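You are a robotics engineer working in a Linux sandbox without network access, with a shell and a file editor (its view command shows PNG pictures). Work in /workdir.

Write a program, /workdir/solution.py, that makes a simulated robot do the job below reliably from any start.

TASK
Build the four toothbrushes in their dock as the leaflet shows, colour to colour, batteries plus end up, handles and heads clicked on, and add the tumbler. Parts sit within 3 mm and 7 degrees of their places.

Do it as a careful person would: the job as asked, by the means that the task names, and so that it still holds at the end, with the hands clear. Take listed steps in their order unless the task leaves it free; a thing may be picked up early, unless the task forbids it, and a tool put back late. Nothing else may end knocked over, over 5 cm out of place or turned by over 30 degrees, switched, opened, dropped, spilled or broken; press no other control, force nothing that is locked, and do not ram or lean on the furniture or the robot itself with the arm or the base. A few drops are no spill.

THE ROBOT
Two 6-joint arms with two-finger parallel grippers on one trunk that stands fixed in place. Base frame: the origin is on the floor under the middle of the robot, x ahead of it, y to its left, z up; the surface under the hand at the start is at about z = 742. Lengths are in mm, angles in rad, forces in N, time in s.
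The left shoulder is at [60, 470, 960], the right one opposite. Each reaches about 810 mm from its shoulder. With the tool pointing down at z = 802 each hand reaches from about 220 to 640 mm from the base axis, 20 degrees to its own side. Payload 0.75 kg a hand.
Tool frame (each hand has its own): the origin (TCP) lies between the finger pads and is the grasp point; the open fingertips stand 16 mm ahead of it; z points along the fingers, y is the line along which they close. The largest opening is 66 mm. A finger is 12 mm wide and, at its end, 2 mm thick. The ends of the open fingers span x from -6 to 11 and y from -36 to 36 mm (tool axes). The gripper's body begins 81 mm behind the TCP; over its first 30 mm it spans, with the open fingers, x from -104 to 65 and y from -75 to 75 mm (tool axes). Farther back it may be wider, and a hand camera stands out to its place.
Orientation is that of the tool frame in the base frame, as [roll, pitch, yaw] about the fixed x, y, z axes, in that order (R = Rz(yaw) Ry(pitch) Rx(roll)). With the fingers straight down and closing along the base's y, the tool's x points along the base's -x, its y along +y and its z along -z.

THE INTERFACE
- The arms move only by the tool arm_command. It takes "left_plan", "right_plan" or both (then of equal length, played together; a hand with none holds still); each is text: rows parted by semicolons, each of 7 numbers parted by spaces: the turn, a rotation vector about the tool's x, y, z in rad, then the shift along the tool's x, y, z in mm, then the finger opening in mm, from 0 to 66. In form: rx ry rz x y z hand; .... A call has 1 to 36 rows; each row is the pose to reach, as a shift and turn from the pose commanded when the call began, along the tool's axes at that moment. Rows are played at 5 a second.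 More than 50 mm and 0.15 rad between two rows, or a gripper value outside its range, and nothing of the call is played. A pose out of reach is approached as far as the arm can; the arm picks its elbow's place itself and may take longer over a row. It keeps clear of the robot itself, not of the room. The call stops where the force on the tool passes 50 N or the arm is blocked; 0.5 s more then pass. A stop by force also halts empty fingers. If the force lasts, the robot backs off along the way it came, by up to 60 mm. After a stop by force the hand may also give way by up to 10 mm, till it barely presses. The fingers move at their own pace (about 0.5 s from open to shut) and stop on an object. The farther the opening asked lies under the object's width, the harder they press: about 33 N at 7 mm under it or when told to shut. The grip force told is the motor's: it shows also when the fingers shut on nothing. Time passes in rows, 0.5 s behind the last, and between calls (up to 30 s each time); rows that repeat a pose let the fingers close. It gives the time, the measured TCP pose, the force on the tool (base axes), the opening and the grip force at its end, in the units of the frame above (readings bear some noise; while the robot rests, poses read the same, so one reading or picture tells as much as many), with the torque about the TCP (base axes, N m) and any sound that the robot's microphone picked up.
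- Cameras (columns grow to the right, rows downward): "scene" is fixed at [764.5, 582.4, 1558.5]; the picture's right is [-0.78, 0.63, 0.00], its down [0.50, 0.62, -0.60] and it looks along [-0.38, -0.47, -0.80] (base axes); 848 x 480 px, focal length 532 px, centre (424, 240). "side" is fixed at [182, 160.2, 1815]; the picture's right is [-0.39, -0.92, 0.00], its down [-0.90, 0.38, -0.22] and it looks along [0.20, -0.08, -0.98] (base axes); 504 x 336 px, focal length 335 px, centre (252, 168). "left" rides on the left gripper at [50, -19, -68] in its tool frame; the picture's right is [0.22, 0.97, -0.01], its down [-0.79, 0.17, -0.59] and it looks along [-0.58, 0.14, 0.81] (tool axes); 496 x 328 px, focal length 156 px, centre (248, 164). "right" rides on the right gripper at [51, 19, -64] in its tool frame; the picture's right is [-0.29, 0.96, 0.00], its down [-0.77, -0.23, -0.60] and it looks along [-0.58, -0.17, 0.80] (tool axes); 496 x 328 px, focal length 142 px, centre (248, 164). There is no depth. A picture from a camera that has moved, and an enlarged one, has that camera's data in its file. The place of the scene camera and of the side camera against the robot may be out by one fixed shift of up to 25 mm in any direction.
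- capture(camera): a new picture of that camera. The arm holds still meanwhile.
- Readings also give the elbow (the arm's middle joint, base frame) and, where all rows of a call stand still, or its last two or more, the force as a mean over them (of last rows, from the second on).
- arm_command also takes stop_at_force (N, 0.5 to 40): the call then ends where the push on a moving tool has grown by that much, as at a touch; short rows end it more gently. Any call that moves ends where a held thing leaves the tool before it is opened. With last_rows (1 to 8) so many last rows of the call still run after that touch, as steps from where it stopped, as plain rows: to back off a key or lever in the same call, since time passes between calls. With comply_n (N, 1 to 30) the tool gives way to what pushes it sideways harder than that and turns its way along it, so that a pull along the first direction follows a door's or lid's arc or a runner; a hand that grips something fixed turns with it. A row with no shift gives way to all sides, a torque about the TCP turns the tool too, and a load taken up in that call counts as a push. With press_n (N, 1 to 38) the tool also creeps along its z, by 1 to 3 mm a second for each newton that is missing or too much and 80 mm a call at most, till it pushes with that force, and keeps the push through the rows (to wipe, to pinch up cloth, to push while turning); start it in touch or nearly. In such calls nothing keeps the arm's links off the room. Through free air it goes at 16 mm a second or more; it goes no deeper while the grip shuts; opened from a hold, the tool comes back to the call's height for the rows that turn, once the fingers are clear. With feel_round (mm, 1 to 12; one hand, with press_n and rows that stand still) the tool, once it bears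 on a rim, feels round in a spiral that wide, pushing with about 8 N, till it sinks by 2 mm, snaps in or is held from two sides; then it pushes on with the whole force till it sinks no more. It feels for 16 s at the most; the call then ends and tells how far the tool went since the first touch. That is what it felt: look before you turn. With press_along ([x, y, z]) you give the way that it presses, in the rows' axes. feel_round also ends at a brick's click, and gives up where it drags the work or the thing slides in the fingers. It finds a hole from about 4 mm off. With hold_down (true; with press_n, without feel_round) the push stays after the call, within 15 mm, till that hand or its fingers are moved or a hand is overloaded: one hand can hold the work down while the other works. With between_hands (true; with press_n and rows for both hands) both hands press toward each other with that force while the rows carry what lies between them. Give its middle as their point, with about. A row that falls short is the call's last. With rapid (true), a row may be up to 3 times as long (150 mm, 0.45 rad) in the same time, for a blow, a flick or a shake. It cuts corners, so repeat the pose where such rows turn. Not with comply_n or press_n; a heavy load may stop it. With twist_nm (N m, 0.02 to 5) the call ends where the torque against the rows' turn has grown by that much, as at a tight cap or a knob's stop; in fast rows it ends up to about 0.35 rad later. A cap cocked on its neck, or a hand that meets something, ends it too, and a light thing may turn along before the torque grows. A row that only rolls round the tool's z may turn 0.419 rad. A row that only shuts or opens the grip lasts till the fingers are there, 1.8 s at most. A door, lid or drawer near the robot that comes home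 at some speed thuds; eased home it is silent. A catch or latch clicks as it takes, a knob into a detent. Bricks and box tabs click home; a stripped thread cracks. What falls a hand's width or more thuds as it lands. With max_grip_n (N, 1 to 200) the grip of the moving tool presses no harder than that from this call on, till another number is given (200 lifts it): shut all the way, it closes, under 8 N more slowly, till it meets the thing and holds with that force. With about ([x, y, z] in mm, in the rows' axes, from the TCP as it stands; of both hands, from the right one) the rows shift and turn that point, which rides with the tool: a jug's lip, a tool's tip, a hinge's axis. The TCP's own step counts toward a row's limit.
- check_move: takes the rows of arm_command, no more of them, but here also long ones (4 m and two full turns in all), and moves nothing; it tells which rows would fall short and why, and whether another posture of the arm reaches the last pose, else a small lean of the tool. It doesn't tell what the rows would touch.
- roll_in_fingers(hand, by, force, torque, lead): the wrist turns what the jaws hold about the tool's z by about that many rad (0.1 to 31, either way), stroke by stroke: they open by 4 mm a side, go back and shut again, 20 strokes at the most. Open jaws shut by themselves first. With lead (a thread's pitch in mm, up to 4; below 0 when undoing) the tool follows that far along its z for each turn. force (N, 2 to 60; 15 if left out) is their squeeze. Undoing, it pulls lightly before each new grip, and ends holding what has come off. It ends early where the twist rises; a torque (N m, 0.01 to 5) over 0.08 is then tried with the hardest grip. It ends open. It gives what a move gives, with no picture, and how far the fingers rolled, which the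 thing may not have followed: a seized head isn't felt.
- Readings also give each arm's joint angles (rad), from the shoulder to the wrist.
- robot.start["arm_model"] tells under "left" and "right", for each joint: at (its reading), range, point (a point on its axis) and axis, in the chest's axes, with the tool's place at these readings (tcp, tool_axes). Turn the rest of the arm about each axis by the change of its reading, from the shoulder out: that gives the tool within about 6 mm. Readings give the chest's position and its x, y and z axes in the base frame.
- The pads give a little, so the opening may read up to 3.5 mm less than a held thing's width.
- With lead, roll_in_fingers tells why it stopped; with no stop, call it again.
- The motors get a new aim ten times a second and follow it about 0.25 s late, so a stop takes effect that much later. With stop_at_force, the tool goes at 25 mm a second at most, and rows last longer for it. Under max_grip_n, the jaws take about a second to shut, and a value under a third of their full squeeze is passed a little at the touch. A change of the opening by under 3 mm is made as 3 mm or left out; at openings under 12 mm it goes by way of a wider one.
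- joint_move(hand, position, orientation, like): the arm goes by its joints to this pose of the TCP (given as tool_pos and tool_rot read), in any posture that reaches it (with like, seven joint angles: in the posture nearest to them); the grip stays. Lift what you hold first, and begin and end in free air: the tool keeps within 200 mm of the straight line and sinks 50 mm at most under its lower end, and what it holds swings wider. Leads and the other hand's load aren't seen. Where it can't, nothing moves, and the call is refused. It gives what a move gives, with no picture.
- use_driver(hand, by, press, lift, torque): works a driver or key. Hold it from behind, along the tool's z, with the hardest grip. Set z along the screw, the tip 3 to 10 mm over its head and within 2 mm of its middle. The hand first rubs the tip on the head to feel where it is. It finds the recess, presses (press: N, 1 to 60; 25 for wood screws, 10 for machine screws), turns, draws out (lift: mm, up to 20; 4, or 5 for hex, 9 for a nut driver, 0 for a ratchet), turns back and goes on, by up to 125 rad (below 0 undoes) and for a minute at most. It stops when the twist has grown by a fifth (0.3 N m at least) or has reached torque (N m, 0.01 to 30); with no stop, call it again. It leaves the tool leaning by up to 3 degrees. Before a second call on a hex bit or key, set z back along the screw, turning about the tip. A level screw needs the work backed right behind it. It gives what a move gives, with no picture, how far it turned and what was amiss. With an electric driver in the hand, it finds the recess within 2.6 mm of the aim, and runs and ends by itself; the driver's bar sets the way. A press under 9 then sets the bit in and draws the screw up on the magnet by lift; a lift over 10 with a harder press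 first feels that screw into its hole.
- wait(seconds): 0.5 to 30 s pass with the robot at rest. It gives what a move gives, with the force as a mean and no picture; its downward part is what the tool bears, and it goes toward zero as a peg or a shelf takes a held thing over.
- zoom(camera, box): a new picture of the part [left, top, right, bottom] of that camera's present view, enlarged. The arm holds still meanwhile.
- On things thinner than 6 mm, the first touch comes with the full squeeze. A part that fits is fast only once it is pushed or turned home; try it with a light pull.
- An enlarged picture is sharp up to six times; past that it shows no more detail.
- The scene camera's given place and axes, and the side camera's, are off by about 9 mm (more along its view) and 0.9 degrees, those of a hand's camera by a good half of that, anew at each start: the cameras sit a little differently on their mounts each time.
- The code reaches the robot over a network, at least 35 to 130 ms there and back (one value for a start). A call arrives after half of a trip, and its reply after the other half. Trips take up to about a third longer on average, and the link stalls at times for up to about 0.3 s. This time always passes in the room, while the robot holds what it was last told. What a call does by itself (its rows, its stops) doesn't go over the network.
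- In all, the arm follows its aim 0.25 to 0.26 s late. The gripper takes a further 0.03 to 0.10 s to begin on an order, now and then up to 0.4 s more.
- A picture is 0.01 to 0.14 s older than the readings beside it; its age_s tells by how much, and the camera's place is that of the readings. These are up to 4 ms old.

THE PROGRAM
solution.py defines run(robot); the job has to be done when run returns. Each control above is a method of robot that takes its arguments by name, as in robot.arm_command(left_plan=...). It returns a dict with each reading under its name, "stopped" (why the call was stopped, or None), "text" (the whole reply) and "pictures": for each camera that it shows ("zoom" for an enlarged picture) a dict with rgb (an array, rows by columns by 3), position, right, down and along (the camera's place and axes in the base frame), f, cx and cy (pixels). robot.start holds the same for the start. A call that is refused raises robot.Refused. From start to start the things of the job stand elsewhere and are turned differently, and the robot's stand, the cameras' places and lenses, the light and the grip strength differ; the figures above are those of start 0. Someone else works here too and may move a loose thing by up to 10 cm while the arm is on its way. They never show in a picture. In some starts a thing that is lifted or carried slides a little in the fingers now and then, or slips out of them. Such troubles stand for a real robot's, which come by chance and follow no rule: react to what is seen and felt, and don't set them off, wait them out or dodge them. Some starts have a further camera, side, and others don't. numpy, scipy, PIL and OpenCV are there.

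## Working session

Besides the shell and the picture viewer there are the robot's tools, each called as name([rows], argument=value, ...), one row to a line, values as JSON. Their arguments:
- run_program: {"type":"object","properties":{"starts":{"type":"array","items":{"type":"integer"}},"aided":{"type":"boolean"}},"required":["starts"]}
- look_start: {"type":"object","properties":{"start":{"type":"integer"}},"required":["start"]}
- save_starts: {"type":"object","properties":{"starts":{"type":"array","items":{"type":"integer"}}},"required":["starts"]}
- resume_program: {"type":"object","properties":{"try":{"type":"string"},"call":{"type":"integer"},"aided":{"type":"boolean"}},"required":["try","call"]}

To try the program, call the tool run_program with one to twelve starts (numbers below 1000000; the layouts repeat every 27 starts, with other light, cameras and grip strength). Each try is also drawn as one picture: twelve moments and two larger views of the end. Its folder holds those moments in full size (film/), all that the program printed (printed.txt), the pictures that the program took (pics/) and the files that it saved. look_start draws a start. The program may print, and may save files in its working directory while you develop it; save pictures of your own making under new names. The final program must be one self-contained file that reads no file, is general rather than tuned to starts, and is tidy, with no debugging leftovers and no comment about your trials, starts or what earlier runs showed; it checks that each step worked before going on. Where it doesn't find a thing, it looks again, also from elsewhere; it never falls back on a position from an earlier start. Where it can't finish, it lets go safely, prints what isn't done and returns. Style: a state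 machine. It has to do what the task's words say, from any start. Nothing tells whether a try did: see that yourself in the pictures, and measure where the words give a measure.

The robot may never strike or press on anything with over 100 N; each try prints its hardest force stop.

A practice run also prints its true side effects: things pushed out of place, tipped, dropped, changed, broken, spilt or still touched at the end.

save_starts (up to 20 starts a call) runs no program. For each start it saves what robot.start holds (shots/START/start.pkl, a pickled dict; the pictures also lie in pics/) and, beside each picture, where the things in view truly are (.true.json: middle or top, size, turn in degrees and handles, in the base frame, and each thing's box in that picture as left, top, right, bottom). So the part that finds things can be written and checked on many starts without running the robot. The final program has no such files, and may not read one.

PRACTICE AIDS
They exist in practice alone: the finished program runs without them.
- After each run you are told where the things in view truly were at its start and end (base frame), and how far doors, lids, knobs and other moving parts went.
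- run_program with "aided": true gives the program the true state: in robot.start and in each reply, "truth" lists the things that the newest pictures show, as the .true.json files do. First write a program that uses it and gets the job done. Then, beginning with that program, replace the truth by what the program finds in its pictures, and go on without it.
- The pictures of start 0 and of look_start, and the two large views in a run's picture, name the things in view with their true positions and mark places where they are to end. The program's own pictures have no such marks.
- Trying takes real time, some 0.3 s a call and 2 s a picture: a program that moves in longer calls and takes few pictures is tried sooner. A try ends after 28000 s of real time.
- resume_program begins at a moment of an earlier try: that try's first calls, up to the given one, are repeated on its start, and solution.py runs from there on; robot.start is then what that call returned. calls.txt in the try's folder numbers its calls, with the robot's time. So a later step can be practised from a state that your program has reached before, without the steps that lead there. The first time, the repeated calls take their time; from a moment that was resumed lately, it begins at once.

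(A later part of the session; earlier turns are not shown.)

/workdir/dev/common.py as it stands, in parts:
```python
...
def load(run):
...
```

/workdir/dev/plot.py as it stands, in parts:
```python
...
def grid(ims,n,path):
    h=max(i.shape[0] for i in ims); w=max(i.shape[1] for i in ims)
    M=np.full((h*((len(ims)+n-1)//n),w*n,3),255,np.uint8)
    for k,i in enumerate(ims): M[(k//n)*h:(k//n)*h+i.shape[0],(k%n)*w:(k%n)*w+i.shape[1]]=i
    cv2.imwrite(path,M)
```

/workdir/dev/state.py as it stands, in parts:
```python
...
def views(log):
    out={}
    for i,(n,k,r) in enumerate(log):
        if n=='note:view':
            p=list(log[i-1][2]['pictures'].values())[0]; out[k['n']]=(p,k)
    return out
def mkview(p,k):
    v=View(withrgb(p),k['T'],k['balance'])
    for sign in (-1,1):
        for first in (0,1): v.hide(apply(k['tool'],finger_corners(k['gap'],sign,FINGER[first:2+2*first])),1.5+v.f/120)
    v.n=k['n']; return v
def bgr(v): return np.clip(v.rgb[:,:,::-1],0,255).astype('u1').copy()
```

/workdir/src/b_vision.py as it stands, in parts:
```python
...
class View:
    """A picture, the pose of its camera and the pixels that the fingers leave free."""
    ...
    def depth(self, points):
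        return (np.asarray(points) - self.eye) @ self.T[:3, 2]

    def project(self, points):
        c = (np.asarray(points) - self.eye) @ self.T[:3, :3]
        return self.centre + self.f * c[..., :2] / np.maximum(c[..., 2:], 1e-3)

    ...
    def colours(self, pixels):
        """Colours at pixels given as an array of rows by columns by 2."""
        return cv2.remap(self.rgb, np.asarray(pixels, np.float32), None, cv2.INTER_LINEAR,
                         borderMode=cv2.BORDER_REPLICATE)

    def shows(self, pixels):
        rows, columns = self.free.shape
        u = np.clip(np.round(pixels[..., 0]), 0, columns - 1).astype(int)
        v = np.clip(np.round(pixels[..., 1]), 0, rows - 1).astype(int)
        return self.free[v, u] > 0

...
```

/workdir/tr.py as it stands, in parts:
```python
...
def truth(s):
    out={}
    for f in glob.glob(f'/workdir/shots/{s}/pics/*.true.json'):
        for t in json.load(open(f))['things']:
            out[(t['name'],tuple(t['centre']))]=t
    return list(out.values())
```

```bash
cd /workdir && cat src/g_plan.py dev/exp3.py dev/exp5.py dev/hooks.py dev/logger.py dev/state.py dev/build.py dev/common.py dev/show.py tr.py
```

```text
from f_find import *  # DEV


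# ----------------------------------------------------------------------------
# Choosing a hand, a grip and, where no grip suits both ends, a stop on the way
# ----------------------------------------------------------------------------

# Per kind: the height on the part down to which the fingertips go, how far they reach past its
# axis, its width there, the squeeze in N, and the angles between the fingers and its axis.
GRIPS = {"barrel": (22.5, 9.0, 26.8, 200, (0, 12, 24, 36, 48, 60, -15, -30)),
         "battery": (35.0, 8.0, 14.4, 200, (0, 12, 24, 36, 48, 60, -15, -30)),
         "handle": (36.0, 8.0, 26.5, 200, (0, 25, 45, 52, 60, 68, 76, 90, 110, 125, -60, -90, -120)),
         "head": (8.0, 8.0, 14.0, 200, (0, 12, 24, 36, 48, 60, -15, -30)),
         "tumbler": (56.0, 12.0, 54.0, 15, (0, 12, 24, 36, 48, 60, -15, -30))}
PAD_MIDDLE = 3.0  # the fingers' middle line, along the tool's x
SPINS = np.arange(24) * np.pi / 12
PLAY = 13.0  # how much wider than a part the fingers open
RISE = 55.0  # a hand comes and goes straight down and up over this height
STOP_COST = 4.0


def grips_of(part):
    """The poses that the part may have in the tool's frame, and a cost for each."""
    lowest, past, _, _, tilts = GRIPS[part.kind]
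    tilt = np.radians(tilts)
    height = lowest * part.scale + past * np.abs(np.cos(tilt)) + 5 * np.abs(np.sin(tilt))
    R = axis_rot(1, np.pi + tilt)
    return (pose(R, (PAD_MIDDLE, 0, FINGER[0][0] - past) - height[:, None] * R[:, :, 2]),
            0.5 * (tilt - (1.0 if part.kind == "handle" else 0.3)) ** 2)


def opening_for(part):
    return min(GRIPS[part.kind][2] * part.scale + PLAY, 66.0)


def tool_poses(T, grips, spins):
    """The tool's poses for a part at T, for each grip and each spin about the part's axis."""
    return T @ pose(axis_rot(2, spins)) @ inverse(grips)[:, None]


def reach_costs(room, arm, part, tools, rise=RISE):
    """What it costs to come down to each of these tool poses and open the fingers there."""
    flat = tools.reshape(-1, 4, 4)
    q = np.array([arm.joints_for(shifted(flat, share * rise * UP)) for share in (0, 0.4, 1)])
    cost = awkwardness(arm, q).max(0) + 4 * np.abs(flat[:, 2, 1])
    cost[(np.abs(q[2] - q[0]).max(1) > 0.8) | (np.abs(flat[:, 2, 1]) > 0.3) | (flat[:, 2, 2] > -0.2)] = np.inf
    usable = np.flatnonzero(np.isfinite(cost))
    if len(usable):
        but = [other for other in room.parts if other is part or (
            other.seat is not None and np.linalg.norm(other.T[:2, 3] - flat[:, :2, 3].mean(0)) < 20)]
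        in_dock = np.abs(apply(inverse(room.dock.T), flat[:, :3, 3].mean(0))[:2] / (130, 15)).max() < 1
        free = room.clearance(arm, q[:, usable].reshape(-1, 6), opening_for(part),
                              but + [room.dock] * int(in_dock)).reshape(3, -1).min(0)
        cost[usable] += np.where(free > 1, 12 / (np.clip(free, 1, 25) + 1), np.inf)
    return cost.reshape(tools.shape[:-2])


def spins_at(T):
    """Spins to try; for a lying part, one of them has the fingers close level."""
    return SPINS + (math.atan2(T[2, 1], T[2, 0]) if T[2, 2] < 0.9 else 0.0)


def stops_for(room, part):
    """Poses in which the part could be set down to be taken anew."""
    lying = part.T is None or part.T[2, 2] < 0.9
    spheres = room.spheres([part])
    grid = np.array([(x, y, room.table) for x in range(290, 570, 20) for y in range(-400, 401, 20)])
    free = (np.linalg.norm(grid[:, None, :2] - spheres[:, :2], axis=2) - spheres[:, 3]).min(1)
    free = np.minimum(free, box_distance(apply(inverse(room.dock.T), grid), (-155, -46, -9), (155, 46, 9)))
    if room.leaflet:
        free = np.minimum(free, box_distance(apply(inverse(room.leaflet[0]), grid), *room.leaflet[1:]))
    for spot in room.taken:
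        free[np.linalg.norm(grid[:, :2] - spot[:2], axis=1) < 45] = 0
    stops = []
    while free.max() > (58 if lying else 25 + part.bulk[:, 3].max()) and len(stops) < 60:
        spot = grid[np.argmax(np.minimum(free, 80) - np.abs(grid[:, 1]) / 40)]
        free[np.linalg.norm(grid - spot, axis=1) < 90] = 0
        for heading in SPINS[::3] if lying or part.kind == "head" else (0.0,):
            stops.append(shifted(part.resting(lying, heading, 0.0), spot))
    return stops


class Leg:
    """One carry: the hand, the part's pose in it, and the stop it goes to (None for its seat)."""

    def __init__(self, arm, grip, stop):
        self.arm, self.grip, self.stop = arm, grip, stop


def plan_leg(room, part, goal):
    """The first carry on the cheapest way of a part to its goal."""
    grips, grip_cost = grips_of(part)
    spins = spins_at(part.T)

    def table(T, spins):
        return np.array([reach_costs(room, arm, part, tool_poses(T, grips, spins)) + grip_cost[:, None]
                         for arm in room.arms])

    def any_spin(cost):
        """All parts but the heads are round and may end with any spin."""
        return cost if part.kind == "head" else np.broadcast_to(cost.min(-1, keepdims=True), cost.shape)

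    taking, seating = table(part.T, spins), any_spin(table(goal, spins))
    stops, onward = [], seating[None]
    if (taking + seating).min() > 2 * STOP_COST:
        stops = stops_for(room, part)
    if stops:
        at_stops = np.array([table(T, spins) for T in stops])
        for _ in range(3):
            from_stops = (at_stops + onward.min(0)).min((1, 2, 3), keepdims=True)
            onward = np.concatenate([seating[None], any_spin(at_stops) + from_stops + STOP_COST])
    total = taking + onward
    if not np.isfinite(total.min()):
        raise Setback(f"no hand can bring the {part} to its place")
    end, side, grip, spin = np.unravel_index(total.argmin(), total.shape)
    trace("plan", part, "end", end, "side", side, "tilt", GRIPS[part.kind][4][grip], "cost", total.min(), taking[side, grip, spin], "direct", (taking + seating).min())  # DEV
    return Leg(room.arms[side], grips[grip] @ pose(axis_rot(2, -spins[spin])), ([None] + stops)[end])
def setup(robot):
    arms=[Arm(robot,s) for s in ('left','right')]; room=Room(arms)
    for c in ('left','right','scene','side'):
        p=robot.start['pictures'][c]; d=spot_dock(View(p,balance=white_balance(p)),742.)
        trace('dock',c,d and (d.colours,d.scale,d.T[:3,3],heading_of(d.T))); room.dock=room.dock or d
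    cal=Calibration(room)
    for a in arms: trace('cal',cal.measure(a),len(cal.sightings[a]),room.dock.scale,room.dock.T[:3,3],np.degrees(heading_of(room.dock.T)),float(np.std(cal.misses(cal.x)[41:])))
    s=room.dock.scale
    room.parts=[Part(k,c,s) for k in ('barrel','handle','head') for c in range(4)]+[Part('battery',BLACK,s) for _ in range(4)]+[Part('tumbler',TEAL,s)]
    find_leaflet(room); trace('leaflet',room.leaflet and (room.leaflet[0][:3,3],room.leaflet[0][:3,1],np.array(room.leaflet[1:]).ravel()))
    survey(room); room.surveyed=True
    robot.note('state',x=cal.x*cal.SPREAD,dock=(room.dock.colours,s,room.dock.T),leaflet=room.leaflet,parts=[(p.kind,p.colour,p.T,p.certainty) for p in room.parts],mounts=[a.mount for a in arms])
    print('missing',[str(p) for p in room.parts if p.T is None])
    return arms,room
def main(robot):
    arms,room=setup(robot)
    for a in arms:
        room.engage(a)
        for k in range(4):
            q,c=room.viewpoints(a,room.dock.T[:3,3],(260,300),(50,90)); room.travel(a,q[np.argmin(c[:10])]); T=a.tool_at(q[np.argmin(c[:10])]); o=[]
            for h in (0,15,30,38,38,38,46):
                G=shifted(T,np.array([1.5,-1.5,-h])*(h>0))
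                if h: a.glide(G)
                e=apply(a.tool,[0,0,40])-apply(G,[0,0,40]); o.append(np.r_[e,1e3*(a.q-a.joints_for(G))])
            robot.note('fine',o=np.array(o))
SEATZ={'barrel':(16,35.3),'battery':(24,61.4),'handle':(53,61.4),'head':(134,151.5),'tumbler':(16,26)}
def tru(r,part):
    L=[t for n,k,x in r.log[::-1][:3] for t in x.get('truth',[]) if t['name'].endswith(part.kind) and (part.colour>3 or COLOUR_NAMES[part.colour] in t['name'])]
    return [(t['centre'],t['yaw'],t['tilt'],t['foot_top_z']) for t in L][:1]
def sound(r):
    x=[x for n,k,x in r.log if n=='arm_command'][-1]; return [l for l in x['text'].split('\n') if not re.match('left|right|time|chest',l)]
def settle(arm,G,point,tol,n=4):
    for k in range(n):
        arm.glide(G); e=apply(arm.tool,point)-apply(G,point)
        if np.hypot(*e[:2])<tol and abs(e[2])<2: break
    trace('  settle',k,e)
def inhand(room,arm,view=None):
    p=arm.held; T=arm.tool@arm.grip; view=view or arm.look(p.spheres(T)[:,:3],p.bulk[:,3].max()+8)
    f=Fit([view],p.model,T,spread((3,1,3),(2,5,4),arm.grip[:3,:3].T,apply(inverse(arm.grip),[3,0,8])),search=5)
    new=inverse(arm.tool)@f.T; D=new@inverse(arm.grip); trace('  inhand',f.share,f.count,D[:3,3],np.degrees(log_rot(D[:3,:3])),'gap',arm.gap); arm.grip=new
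def pick(room,part,leg):
    arm=leg.arm; room.engage(arm); arm.set_fingers(opening_for(part)); room.travel(arm,arm.joints_for(shifted(part.T@inverse(leg.grip),RISE*UP)))
    v=arm.look(part.spheres(part.T)[:,:3],part.bulk[:,3].max()+10); f=Fit([v],part.model,part.T,resting_prior(part,part.T,5,10),room.others(part),8)
    trace('  look',f.share,f.count,f.T[:3,3]-part.T[:3,3],np.degrees(heading_of(f.T)),tru(arm.robot,part))
    if f.share<.5: raise Setback('gone')
    part.T=f.T; G=part.T@inverse(leg.grip); arm.glide(shifted(G,30*UP),12); settle(arm,G,[0,0,8],1.2)
    arm.set_fingers(0,GRIPS[part.kind][3]); trace('  shut',arm.gap,arm.robot.log[-1][2][arm.side+'_grasp_force'])
    arm.held,arm.grip=part,inverse(arm.tool)@part.T; part.T=None
    arm.glide(shifted(G,RISE*UP),12,False); inhand(room,arm)
def push(arm,F):
    J=arm.kin.jacobian(arm.q); return J[:3].T@(-F*1e-3*UP)/STIFFNESS
def put(room,arm,goal,rim,mode=0):
    part=arm.held; robot=arm.robot; spins=spins_at(goal) if part.kind!='head' else np.zeros(1)
    c=reach_costs(room,arm,part,tool_poses(goal,arm.grip[None],spins))[0]; goal=goal@pose(axis_rot(2,spins[c.argmin()])); trace('  put cost',c.min())
    at=lambda h: shifted(goal@inverse(arm.grip),h*UP); pos=lambda:(arm.tool@arm.grip)[:3,3]-goal[:3,3]
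    room.travel(arm,arm.joints_for(at(rim+35))); arm.glide(at(rim+(20 if part.kind=='handle' else 10)))
    if rim:
        v=arm.look(np.vstack([part.spheres(arm.tool@arm.grip)[:,:3],goal[:3,3]*[1,1,0]+UP*(room.table+25)]),60); 
        f=Fit([v],room.dock.model,room.dock.T,spread(2,.5),room.others(room.dock)+placed(part.model,arm.tool@arm.grip),5); g2=f.T@inverse(room.dock.T)@goal; trace('  dock',f.share,f.count,g2[:3,3]-goal[:3,3]); goal=shifted(goal,g2[:3,3]-goal[:3,3])
        v=arm.look(np.vstack([part.spheres(arm.tool@arm.grip)[:,:3],goal[:3,3]]),22); inhand(room,arm,v)
        host=[p for p in room.parts if p.seat is not None and p.kind=={'battery':'barrel','handle':'barrel','head':'handle'}.get(part.kind) and np.linalg.norm(p.T[:2,3]-goal[:2,3])<10]
        for h in host:
            T=f.T@inverse(room.dock.T)@h.T; g=Fit([v],h.model,T,spread(.7,.5),room.others(h)+placed(part.model,arm.tool@arm.grip),3); d=(g.T@inverse(T)@goal)[:3,3]-goal[:3,3]; trace('  host',g.share,g.count,d); goal=shifted(goal,d*[1,1,0])
        for k in range(5):
            settle(arm,at(rim+3.5),arm.grip[:3,3],0.9); arm.glide(at(rim-6),3,False); trace('  enter',pos()-rim*UP,arm.force)
            if pos()[2]<rim-3.5: break
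    arm.glide(at(4.5 if part.kind=='battery' else -1.5),6,False); trace('  down',pos(),arm.force,sound(robot))
    if rim and part.kind in ('handle','head') and mode<3:
        a0=arm.aim.copy(); n=arm.clicks
        for F in (3,6,10,14,18,22,26,30)[:2 if part.kind=='barrel' else 9]:
            arm.play(list(np.linspace(arm.aim,a0+push(arm,F),4)[1:])+[a0+push(arm,F)]*2); trace('  push',F,pos(),arm.force,sound(robot))
            robot.note('push',lag=arm.q-arm.aim,tau=arm.kin.jacobian(arm.q).T@np.r_[arm.force/1e3,robot.log[-1][2][arm.side+'_wrist_torque']])
            if arm.clicks>n or abs(arm.force[2])>36: break
        arm.play(np.linspace(arm.aim,arm.q-SAG*arm.gravity(arm.q),4)[1:])
    inhand(room,arm); trace('  end',pos()); arm.set_fingers(opening_for(part)); part.T=goal; arm.held=None
    arm.glide(shifted(arm.tool,RISE*UP),10)
    v=arm.look(part.spheres(part.T)[:,:3],25); f=Fit([v],part.model,part.T,spread((1.5,1.5,5),(1,1,10)),room.others(part),5); trace('  after',f.share,f.count,f.T[:3,3]-goal[:3,3],tru(robot,part))
def main(robot):
    STIFFNESS[:]=(150,265,227,70,80,38)
    arms,room=setup(robot); s=room.dock.scale; room.parts[0].T
    T=robot.start['truth']; t0=T[0]; E=room.dock.T@inverse(pose(axis_rot(2,heading_of(room.dock.T)),[*t0['centre'][:2],t0['foot_top_z'][0]]))
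    for p in room.parts:
        for t in T:
            if p.T is None and t['name'].endswith(p.kind) and (p.colour>3 or COLOUR_NAMES[p.colour] in t['name']) and p.kind!='handle':
                P=E@pose(axis_rot(2,np.radians(t['yaw'])),[*t['centre'][:2],t['foot_top_z'][0]])
                if all(o.T is None or np.linalg.norm(o.T[:3,3]-P[:3,3])>15 for o in room.parts): p.T=P
    for kind in ('barrel','battery','handle','head','tumbler'):
        for i,part in enumerate([p for p in room.parts if p.kind==kind]):
            if part.T is None: continue
            seat=4 if kind=='tumbler' else i; z,rim=SEATZ[kind]; goal=room.dock.T@pose(p=[SEATS[seat]*s,0,z*s])
            try:
                while part.seat is None:
                    leg=plan_leg(room,part,goal); pick(room,part,leg)
                    if leg.stop is None: put(room,leg.arm,goal,(rim-z)*s); part.seat=seat
                    else: put(room,leg.arm,leg.stop,0)
            except Setback as e:
                print(part,e); trace('SETBACK',e); a=leg.arm; a.held=None
                try: a.set_fingers(opening_for(part)); a.glide(shifted(a.tool,40*UP))
                except Setback: pass
    for a in arms: room.park(a)

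np.set_printoptions(precision=2,suppress=True,linewidth=220,legacy='1.25')
_T=open('trace.txt','w'); _R=[None]
def trace(*a):
    r=_R[0]; print('[%d]'%r.n,*[('%.2f'%x if isinstance(x,float) else x) for x in a],file=_T); _T.flush()
_look=Arm.look
def _look2(self,*a,**k):
    v=_look(self,*a,**k); self.robot.note('view',T=v.T,tool=self.tool,gap=self.gap,balance=self.balance,side=self.side,n=self.robot.n); v.n=self.robot.n; return v
Arm.look=_look2
_run=globals().get('run')
def run(robot):
    robot=Logged(robot); _R[0]=robot; t=time.process_time()
    try: (globals().get('main') or _run)(robot)
    except Exception: traceback.print_exc(); trace(traceback.format_exc())
    trace('cpu',time.process_time()-t); robot.save()

import pickle, time, os, traceback
class Logged:
    def __init__(self, robot):
        self._r=robot; self.start=robot.start; self.Refused=robot.Refused; self.log=[('start',{},self._strip(robot.start,0))]; self.n=0
    def _strip(self,r,n):
        d={a:b for a,b in r.items() if a!='pictures'}
        d['pictures']={}
        for c,p in r.get('pictures',{}).items():
            d['pictures'][c]={a:b for a,b in p.items() if a!='rgb'}
        return d
    def __getattr__(self,name):
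        def f(**k):
            try: r=getattr(self._r,name)(**k)
            except self.Refused as e:
                print('REFUSED',name,str(k)[:200],e); raise
            self.n+=1
            self.log.append((name,k,self._strip(r,self.n)))
            return r
        return f
    def note(self,name,**k): self.log.append(('note:'+name,k,{}))
    def save(self): pickle.dump(self.log,open('log.pkl','wb'))
from common import *
import g_plan,f_find
from g_plan import *
class Fake:
    def __init__(s,S): s.start=dict(S,pictures={c:withrgb(p) for c,p in S['pictures'].items()})
def restore(run):
    log=load(run); r=Fake(log[0][2]); st=[k for n,k,_ in log if n=='note:state'][0]
    arms=[Arm(r,s) for s in ('left','right')]; room=Room(arms)
    for a,e in zip(arms,st['x'][:36].reshape(2,18)): a.set_errors(e); a.q=PARKED.copy()
    room.dock=Dock(*st['dock']); room.table=room.dock.T[2,3]; room.leaflet=st['leaflet']; room.surveyed=True
    for k,c,T,_ in st['parts']: p=Part(k,c,room.dock.scale); p.T=T; room.parts.append(p)
    return log,room
def views(log):
    out={}
    for i,(n,k,r) in enumerate(log):
        if n=='note:view':
            p=list(log[i-1][2]['pictures'].values())[0]; out[k['n']]=(p,k)
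    return out
def mkview(p,k):
    v=View(withrgb(p),k['T'],k['balance'])
    for sign in (-1,1):
        for first in (0,1): v.hide(apply(k['tool'],finger_corners(k['gap'],sign,FINGER[first:2+2*first])),1.5+v.f/120)
    v.n=k['n']; return v
def bgr(v): return np.clip(v.rgb[:,:,::-1],0,255).astype('u1').copy()
"""build.py [extra files...]: dev build (keeps trace lines, adds logger). build.py final: clean build."""
import sys,glob,re
final=sys.argv[1:]==['final']
out=''
for f in sorted(glob.glob('/workdir/src/*.py')):
    for l in open(f):
        if l.rstrip().endswith('# DEV') and (final or l.startswith('from ')): continue
        out+=l
if not final:
    out+=open('/workdir/dev/logger.py').read()+open('/workdir/dev/hooks.py').read()
    for f in sys.argv[1:]: out+=open('/workdir/dev/'+f).read()
open('/workdir/solution.py','w').write(out)
compile(out,'solution.py','exec')
import sys,glob,pickle,json,os
sys.path.insert(0,'/workdir/src'); sys.path.insert(0,'/workdir')
import numpy as np, cv2
np.set_printoptions(precision=2,suppress=True,linewidth=200)
from plot import *
def load(run):
    d=glob.glob(f'/workdir/runs/{run}')[0]
    log=pickle.load(open(d+'/log.pkl','rb'))
    files=sorted([f for f in glob.glob(d+'/pics/*.png') if not os.path.basename(f).startswith('000_')],key=lambda f:int(os.path.basename(f).split('_')[0]))
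    i=0
    for n,k,r in log:
        for c,p in r.get('pictures',{}).items():
            if n=='start': p['file']=f'{d}/pics/000_{c}.png'
            elif 'saved' in p: p['file']=d+'/'+p['saved']
            else:
                p['file']=files[i] if i<len(files) else None; i+=1
    return log
def withrgb(p):
    return dict(p,rgb=cv2.imread(p['file'])[:,:,::-1].copy())
def draw_fit(fit,up=1,k=0):
    e=fit.edges[k]; im=np.clip(e.view.rgb[:,:,::-1],0,255).astype('u1').copy()
    im[e.view.free==0]=im[e.view.free==0]//2+np.array([60,0,0],'u1')
    im=cv2.resize(im,None,fx=up,fy=up,interpolation=cv2.INTER_CUBIC)
    P=e.view.project(e.points@fit.T[:3,:3].T+fit.T[:3,3])
    for p,g in zip(P,fit.inliers()[k]): cv2.circle(im,tuple(int(x) for x in np.round(((p+.5)*up-.5)*16)),16,(0,255,255) if g else (0,0,255),-1,cv2.LINE_AA,4)
    cv2.putText(im,'%.2f %d'%(fit.share,fit.count),(5,15),0,.5,(255,255,255))
    return im
"""show.py run n n n: pictures by call number"""
from common import *
def pics(log):
    out={}; c=0
    for n,k,r in log[1:]:
        if n.startswith('note'): continue
        c+=1
        for p in r['pictures'].values(): out[c]=p
    return out
if __name__=='__main__':
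    ims=[]
    for a in sys.argv[1:]:
        if 'start' in a: P=pics(load(a)); continue
        n=min(k for k in P if k>=int(a)); im=cv2.imread(P[n]['file']); cv2.putText(im,str(n),(5,20),0,.7,(255,255,255),2); ims.append(im)
    grid(ims,min(4,len(ims)),'../v/a.png')
import json,glob
def truth(s):
    out={}
    for f in glob.glob(f'/workdir/shots/{s}/pics/*.true.json'):
        for t in json.load(open(f))['things']:
            out[(t['name'],tuple(t['centre']))]=t
    return list(out.values())
```

View /workdir/start0/pics/000_scene.png

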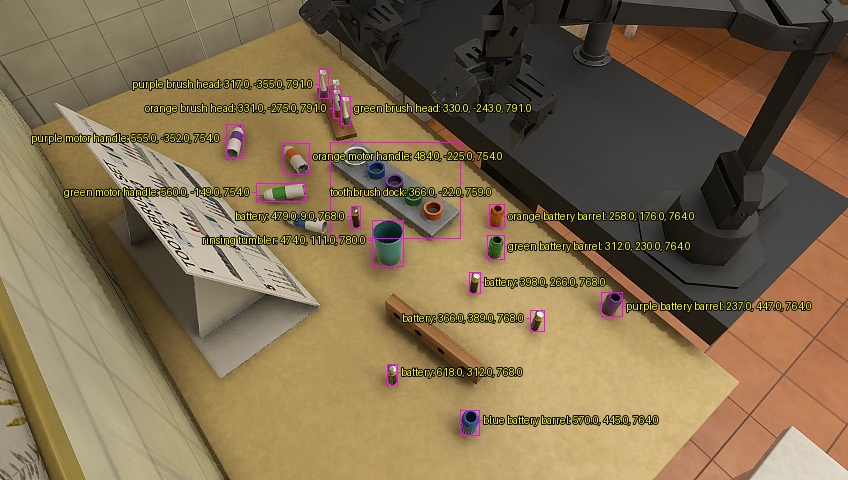

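```bash
cd /workdir && ls runs runs/006_start0 && grep -n "leaflet\|cal " runs/006_start*/trace.txt | cut -c1-200; ls v; cat dev/plot.py; cat dev/an18.py dev/an23.py dev/an26.py
```

```text
runs:
002_start1
003_start1
004_start0
004_start1
004_start6
005_start12
005_start2
006_start0
006_start2
006_start5
006_start9
007_start0
008_start0
009_start0
009_start9
010_start0
010_start9
011_start0

runs/006_start0:
calls.txt
film
film.png
log.pkl
pics
printed.txt
solution.py
trace.txt
runs/006_start0/trace.txt:5:[22] cal True 9 0.98 [353.07 -24.65 740.83] -82.02 0.29
runs/006_start0/trace.txt:6:[41] cal True 9 0.99 [359.73 -20.19 741.76] -81.45 0.36
runs/006_start0/trace.txt:7:[50] leaflet (array([640.72, -68.51, 741.76]), array([ 0.87,  0.05, -0.49]), array([-217.11,   -4.  , -100.  ,  214.76,  200.  ,  335.99]))
runs/006_start2/trace.txt:5:[22] cal True 9 0.89 [397.18 108.18 737.43] -171.23 0.52
runs/006_start2/trace.txt:6:[42] cal True 9 0.89 [402.55 116.29 737.95] -170.24 0.41
runs/006_start2/trace.txt:7:[51] leaflet (array([599.19, 201.82, 737.95]), array([ 0.85,  0.17, -0.49]), array([-234.31,   -4.  , -100.  ,  238.67,  200.  ,  332.31]))
runs/006_start5/trace.txt:5:[22] cal True 9 0.96 [337.51  -5.7  743.93] -74.11 0.30
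runs/006_start5/trace.txt:6:[42] cal True 9 0.96 [340.61  -2.99 744.25] -73.72 0.31
runs/006_start5/trace.txt:7:[51] leaflet (array([610.31,  -2.62, 744.25]), array([ 0.86,  0.06, -0.51]), array([-230.3 ,   -4.  , -100.  ,  224.7 ,  200.  ,  319.03]))
runs/006_start9/trace.txt:5:[23] cal True 9 0.92 [326.51 -21.19 743.19] -97.93 0.37
runs/006_start9/trace.txt:6:[42] cal True 9 0.92 [334.85 -16.94 743.08] -97.03 0.37
runs/006_start9/trace.txt:7:[51] leaflet (array([589.94,  24.29, 743.08]), array([ 0.85,  0.02, -0.52]), array([-201.26,   -4.  , -100.  ,  252.39,  200.  ,  334.23]))
a.png
b.png
m0.png
m1.png
m2.png
import numpy as np, cv2
COL=[(200,60,0),(0,0,220),(0,150,0),(160,0,160),(0,140,200),(90,90,90),(0,0,0),(200,200,0)]
def panel(series,title='',w=400,h=260,line=True,xl=None,yl=None):
    im=np.full((h,w,3),255,np.uint8)
    X=np.concatenate([np.asarray(s[0],float) for s in series]);Y=np.concatenate([np.asarray(s[1],float) for s in series])
    x0,x1=xl or (np.nanmin(X),np.nanmax(X)+1e-9);y0,y1=yl or (np.nanmin(Y),np.nanmax(Y)+1e-9)
    fx=lambda x:(40+(np.asarray(x)-x0)/(x1-x0)*(w-50)); fy=lambda y:(h-20-(np.asarray(y)-y0)/(y1-y0)*(h-40))
    def ticks(a,b):
        st=10**np.floor(np.log10((b-a)/2)); st*= 5 if (b-a)/st>15 else 2 if (b-a)/st>7 else 1
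        return np.arange(np.ceil(a/st)*st,b,st)
    for t in ticks(x0,x1): cv2.line(im,(int(fx(t)),20),(int(fx(t)),h-20),(225,)*3); cv2.putText(im,'%g'%round(t,6),(int(fx(t))-10,h-6),0,.35,(0,0,0))
    for t in ticks(y0,y1): cv2.line(im,(40,int(fy(t))),(w-10,int(fy(t))),(225,)*3); cv2.putText(im,'%g'%round(t,6),(2,int(fy(t))+4),0,.35,(0,0,0))
    for i,(x,y) in enumerate(series):
        P=np.c_[fx(x),fy(y)]; P=P[np.isfinite(P).all(1)].round().astype(np.int32)
        if line: cv2.polylines(im,[P],False,COL[i%8],1,cv2.LINE_AA)
        for p in P: cv2.circle(im,tuple(map(int,p)),2 if len(P)<400 else 1,COL[i%8],-1)
    cv2.putText(im,title,(45,14),0,.45,(0,0,0))
    return im
def grid(ims,n,path):
    h=max(i.shape[0] for i in ims); w=max(i.shape[1] for i in ims)
    M=np.full((h*((len(ims)+n-1)//n),w*n,3),255,np.uint8)
    for k,i in enumerate(ims): M[(k//n)*h:(k//n)*h+i.shape[0],(k%n)*w:(k%n)*w+i.shape[1]]=i
    cv2.imwrite(path,M)
from common import *
from f_find import *
from tr import truth
def true_of(s,kind,colour,c):
    L=[t for t in truth(s%27) if t['name'].endswith(kind) and (colour>3 or COLOUR_NAMES[colour] in t['name'])]
    return min(L,key=lambda t:np.linalg.norm(c-t['centre'])) if L else None
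HALF={'barrel':22.7,'battery':26,'handle':49.4,'head':37,'tumbler':38.9}
if __name__=='__main__':
  F=[]
  for d in sorted(glob.glob('../runs/%s_*'%sys.argv[1])):
    run=os.path.basename(d); s=int(run.split('start')[1]); log=load(run)
    print(run,'true scale %.3f'%(truth(s)[0]['size'][0]/300),truth(s)[0]['foot_top_z'][0]); print(''.join(l for l in open(d+'/trace.txt') if 'cal' in l or 'leaf' in l or 'cpu' in l),end='')
    st=[k for n,k,r in log if n=='note:state'][0]; o=''
    for kind,c,T,cert in st['parts']:
        if T is None: continue
        m=apply(T,[0,0,HALF[kind]*st['dock'][1]]); t=true_of(s,kind,c,m)
        o+=f' {kind[:3]}{c} {cert:.2f}'+(str((m-t['centre']).round(1).tolist()).replace(' ','') if t else '')
    print(o)
    F+=[k['o'] for n,k,r in log if n=='note:fine']
  if F: print(np.sqrt((np.array(F)**2).mean(0)))
from state import *
import time
g_plan.trace=lambda *a: print(' '.join('%.1f'%x if isinstance(x,float) else str(x) for x in a[1:] if x not in ('end','side','tilt','cost','direct')),end=' | ')
Z={'barrel':16,'battery':21,'handle':53,'head':134,'tumbler':16}
for run in ('006_start0','006_start2','006_start5','006_start9'):
    log,room=restore(run); s=room.dock.scale; t=time.time()
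    for kind in Z:
        for i,part in enumerate([p for p in room.parts if p.kind==kind]):
            seat=4 if kind=='tumbler' else i; goal=room.dock.T@pose(p=[SEATS[seat]*s,0,Z[kind]*s])
            try:
                for _ in range(4):
                    if part.T is None: break
                    leg=plan_leg(room,part,goal); part.T=leg.stop
            except Setback as e: print(e,end=' | ')
            part.T=goal; part.seat=seat
    print('\n',run,time.time()-t)
from state import *
from tr import truth
ims=[]; COLS=[(0,128,255),(0,255,0),(255,0,255),(255,100,0),(255,255,0),0,0,(0,0,0)]
for run,sel in (('006_start2',(0,3,4,7)),('006_start9',(0,3,5,7)),('006_start5',(0,3)),('006_start0',(3,7))):
    log,room=restore(run); V=views(log); W=[]; prev=None
    for n,(p,k) in V.items():
        if n>51 and (prev is None or abs(k['T']-prev).max()>1): W.append(n)
        prev=k['T']
    for j in sel:
        v=mkview(*V[W[j]]); im=bgr(v)
        for s,m,px in patches(v,320,[0,1,2,3,4,7]): cv2.circle(im,tuple(px.astype(int)),9,COLS[m],1); cv2.putText(im,'%d'%(s*100),tuple(px.astype(int)+9),0,.35,(255,255,255))
        cv2.putText(im,f'{run} {W[j]}',(5,320),0,.5,(255,255,255)); ims.append(im)
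grid(ims,4,'../v/a.png')
D=[]
for s in range(14):
    for t in truth(s):
        d=min(np.hypot(t['centre'][0]-60,t['centre'][1]-y) for y in (470,-470)); D.append((round(d),t['name'].split()[-1],s,t['centre'][:2]))
print(sorted(D)[::-1][:12])
```

```bash
cd /workdir/dev && python show.py 006_start0 43 006_start2 44 006_start5 44 006_start9 44 006_start0 48 006_start2 49 006_start5 49 006_start9 49; cat exp6.py; cat ../runs/011_start0/printed.txt | head -20 | cut -c1-300
```

```text
def main(robot):
    a=Arm(robot,'right'); a.get_in_step(); a.set_fingers(20); C=a.kin.forward(a.aim)
    def chk(Ts):
        st=twist_between(C,np.array(Ts)); r=robot.check_move(right_plan='; '.join("%.6f %.6f %.6f %.3f %.3f %.3f 20"%(*s[3:],*s[:3]) for s in st)); return r['text']
    R=axis_rot(1,np.pi); first=True
    for y in (0,-250):
        o=''
        for x in (150,180,200,220,240,260,280,300,330):
            zs=np.arange(900,549,-10); t=chk([pose(R,[x,y,z]) for z in zs])
            if first: print(t[:500]); first=False
            m=re.search(r'rows? (\d+)',t); o+=f' {x}:{zs[int(m.group(1))-1] if m and "body" in t else None}'
        print(y,o)
right hand would fall short: row 6, 7, 8, 9, 10, 11, 12, 13, 14, 15, 16, 17, 18, 19, 20, 21, 22, 23, 24, 25, 26, 27, 28, 29, 30, 31, 32, 33, 34, 35, 36 (row 6: the arm would meet the robot's body; short by 4.0 mm and 0.0 rad; no clear posture reaches the last pose from here)
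0  150:850 180:850 200:790 220:760 240:750 260:None 280:None 300:None 330:None
-250  150:850 180:850 200:790 220:760 240:750 260:None 280:None 300:None 330:None
```

View /workdir/v/a.png

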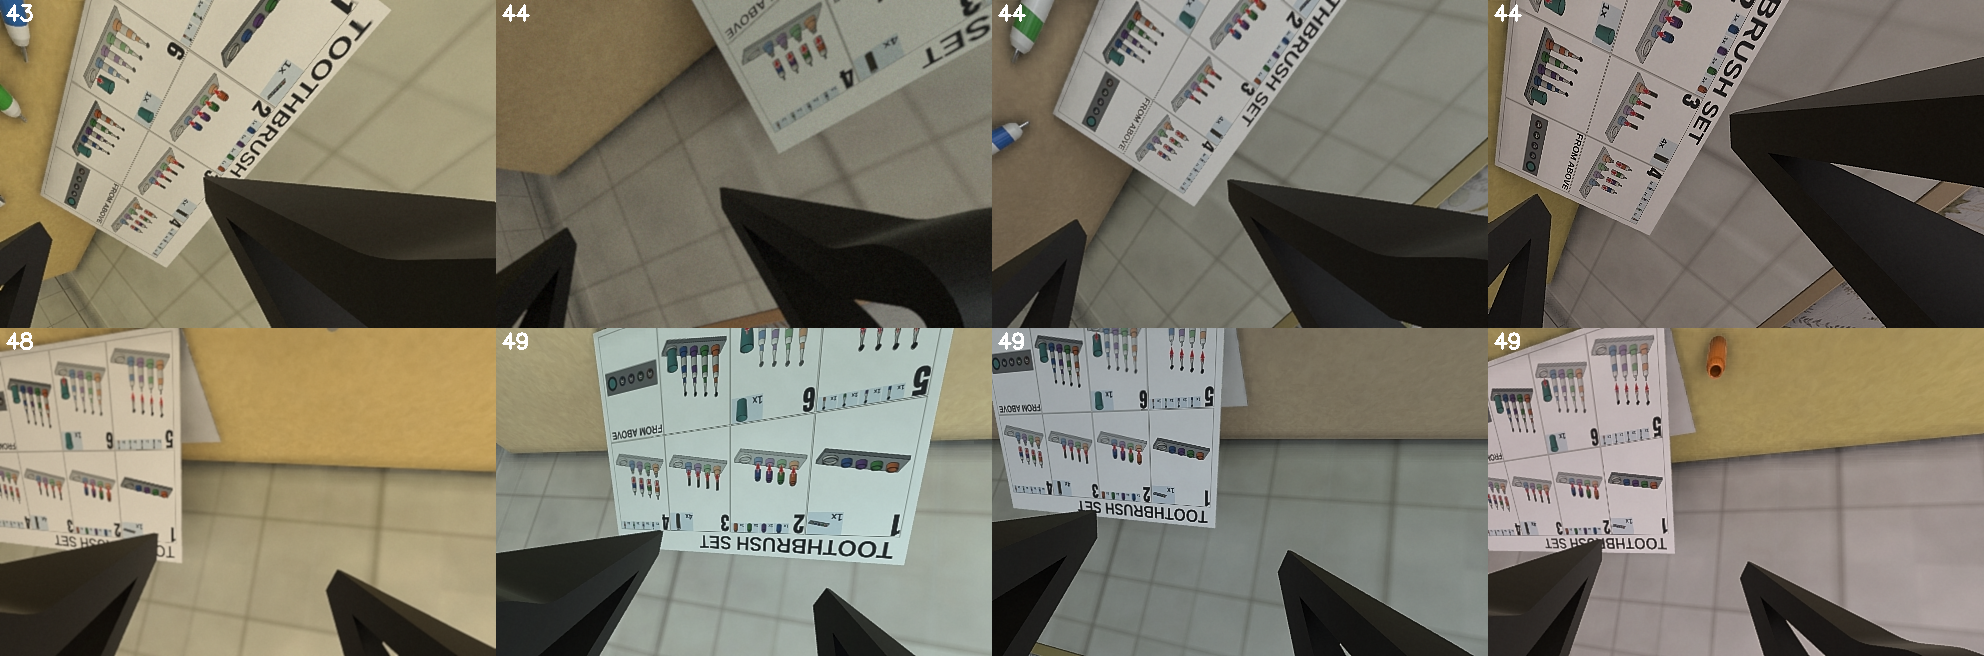

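```bash
cd /workdir/dev && cat > an27.py <<'E'
from state import *
from tr import truth
for s in range(14):
    T=truth(s); H=[t for t in T if t['name'].endswith('head')]
    d=np.array(H[0]['centre'])-H[-1]['centre']
    print(s,'dock',T[0]['centre'][:2],T[0]['yaw'],'rackline %.0f'%np.degrees(np.arctan2(d[1],d[0])),[(t['centre'][:2],t['yaw']) for t in H])
ims=[]
for s in range(14):
    S=pickle.load(open(f'../shots/{s}/start.pkl','rb')); p=S['pictures']['scene']; v=View(p)
    g=np.stack(np.meshgrid(np.arange(700,-700,-3.),np.arange(850,130,-3.)),-1)
    P=np.dstack([g[...,1],g[...,0],np.full(g.shape[:2],742.)])
    im=np.clip(v.colours(v.project(P)),0,255).astype('u1')[:,:,::-1].copy(); cv2.putText(im,f"{s} {'side' in S['pictures']}",(5,20),0,.6,(255,255,255),2); ims.append(im)
grid(ims,4,'../v/a.png')
E
python an27.py
```

```text
0 dock [366.0, -22.0] -81.0 rackline 80 [([331.0, -275.0], -109.0), ([330.0, -243.0], -104.0), ([317.0, -355.0], -110.0)]
1 dock [385.0, -59.0] -103.0 rackline 153 [([286.0, -325.0], -62.0), ([269.0, -291.0], -58.0), ([347.0, -356.0], -65.0)]
2 dock [402.0, 121.0] -170.0 rackline -91 [([314.0, -191.0], -92.0), ([317.0, -89.0], -92.0), ([315.0, -140.0], -92.0)]
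3 dock [352.0, 118.0] -86.0 rackline 28 [([269.0, -217.0], -133.0), ([329.0, -126.0], -114.0), ([222.0, -242.0], -138.0)]
4 dock [359.0, -80.0] -100.0 rackline 97 [([231.0, -319.0], -95.0), ([262.0, -410.0], -45.0), ([236.0, -360.0], -88.0)]
5 dock [337.0, -2.0] -73.0 rackline 89 [([396.0, -288.0], -100.0), ([436.0, -253.0], -117.0), ([395.0, -336.0], -95.0)]
6 dock [346.0, 33.0] 94.0 rackline -55 [([367.0, -299.0], -53.0), ([312.0, -223.0], -53.0), ([340.0, -261.0], -53.0)]
7 dock [411.0, -27.0] 29.0 rackline 81 [([274.0, -277.0], -81.0), ([265.0, -378.0], -83.0), ([265.0, -336.0], -95.0)]
8 dock [302.0, 23.0] -95.0 rackline 79 [([238.0, -276.0], -110.0), ([262.0, -227.0], -66.0), ([228.0, -329.0], -121.0)]
9 dock [335.0, -19.0] -97.0 rackline -89 [([222.0, -270.0], -73.0), ([257.0, -364.0], -67.0), ([221.0, -213.0], -83.0)]
10 dock [375.0, -112.0] -82.0 rackline 36 [([304.0, -431.0], -130.0), ([361.0, -368.0], -128.0), ([279.0, -449.0], -122.0)]
11 dock [328.0, -20.0] 82.0 rackline -89 [([283.0, -396.0], -90.0), ([282.0, -306.0], -90.0), ([282.0, -351.0], -90.0)]
12 dock [395.0, -15.0] -77.0 rackline -90 [([310.0, -327.0], -91.0), ([311.0, -226.0], -91.0), ([310.0, -276.0], -91.0)]
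13 dock [460.0, 63.0] -83.0 rackline 72 [([415.0, -216.0], -104.0), ([454.0, -190.0], -112.0), ([386.0, -303.0], -109.0)]
```

View /workdir/v/a.png

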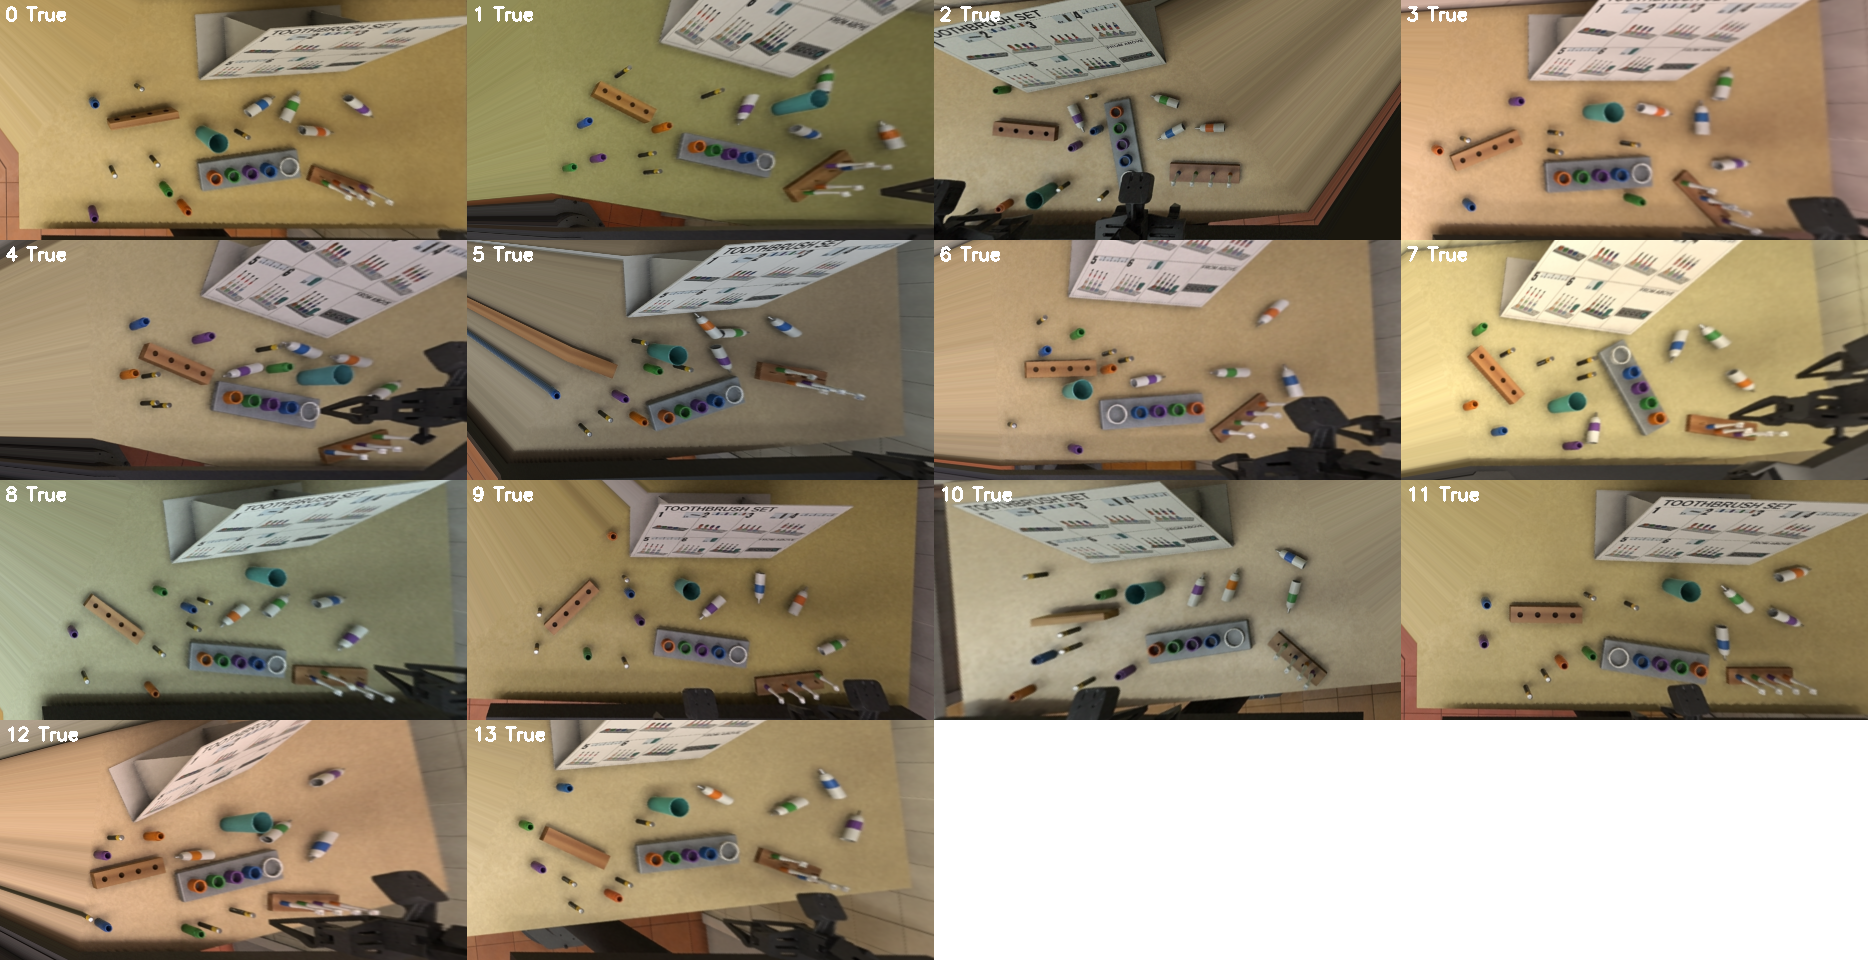

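```bash
cd /workdir/dev && cat > an28.py <<'E'
from state import *
from tr import truth
for s in range(14):
    T=truth(s); H=[t for t in T if t['name'].endswith('head')]
    print(s,[(t['foot_top_z'][0]-T[0]['foot_top_z'][0],t['tilt']) for t in H],end=' ')
ims=[]
for run in ('006_start0','006_start2','006_start5','006_start9'):
    s=int(run.split('start')[1]); log=load(run); V=views(log); H=np.array([t['centre'] for t in truth(s) if t['name'].endswith('head')])-[0,0,30]
    L=[]
    for n,(p,k) in V.items():
        v=mkview(p,k)
        if v.shows(v.project(H)).sum()>=2 and (v.depth(H)>0).all(): L.append((v.f/v.depth(H).mean(),n,v))
    for _,n,v in sorted(L,key=lambda x:-x[0])[:2]:
        im=np.clip(bgr(v)*1.3,0,255).astype('u1'); cv2.putText(im,f'{run} {n}',(5,20),0,.6,(255,255,255),2); ims.append(im)
grid(ims,4,'../v/a.png')
E
python an28.py
```

```text
0 [(12.0, 0), (12.0, 0), (12.0, 0)] 1 [(13.0, 0), (13.0, 0), (13.0, 0)] 2 [(12.0, 0), (12.0, 0), (12.0, 0)] 3 [(12.0, 0), (12.0, 0), (12.0, 0)] 4 [(13.0, 0), (13.0, 0), (13.0, 0)] 5 [(12.0, 0), (12.0, 0), (12.0, 0)] 6 [(12.0, 0), (12.0, 0), (12.0, 0)] 7 [(12.0, 0), (12.0, 0), (12.0, 0)] 8 [(12.0, 0), (12.0, 0), (12.0, 0)] 9 [(12.0, 0), (12.0, 0), (12.0, 0)] 10 [(12.0, 0), (12.0, 0), (12.0, 0)] 11 [(12.0, 0), (12.0, 0), (12.0, 0)] 12 [(13.0, 0), (13.0, 0), (13.0, 0)] 13 [(13.0, 0), (13.0, 0), (13.0, 0)] 
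```

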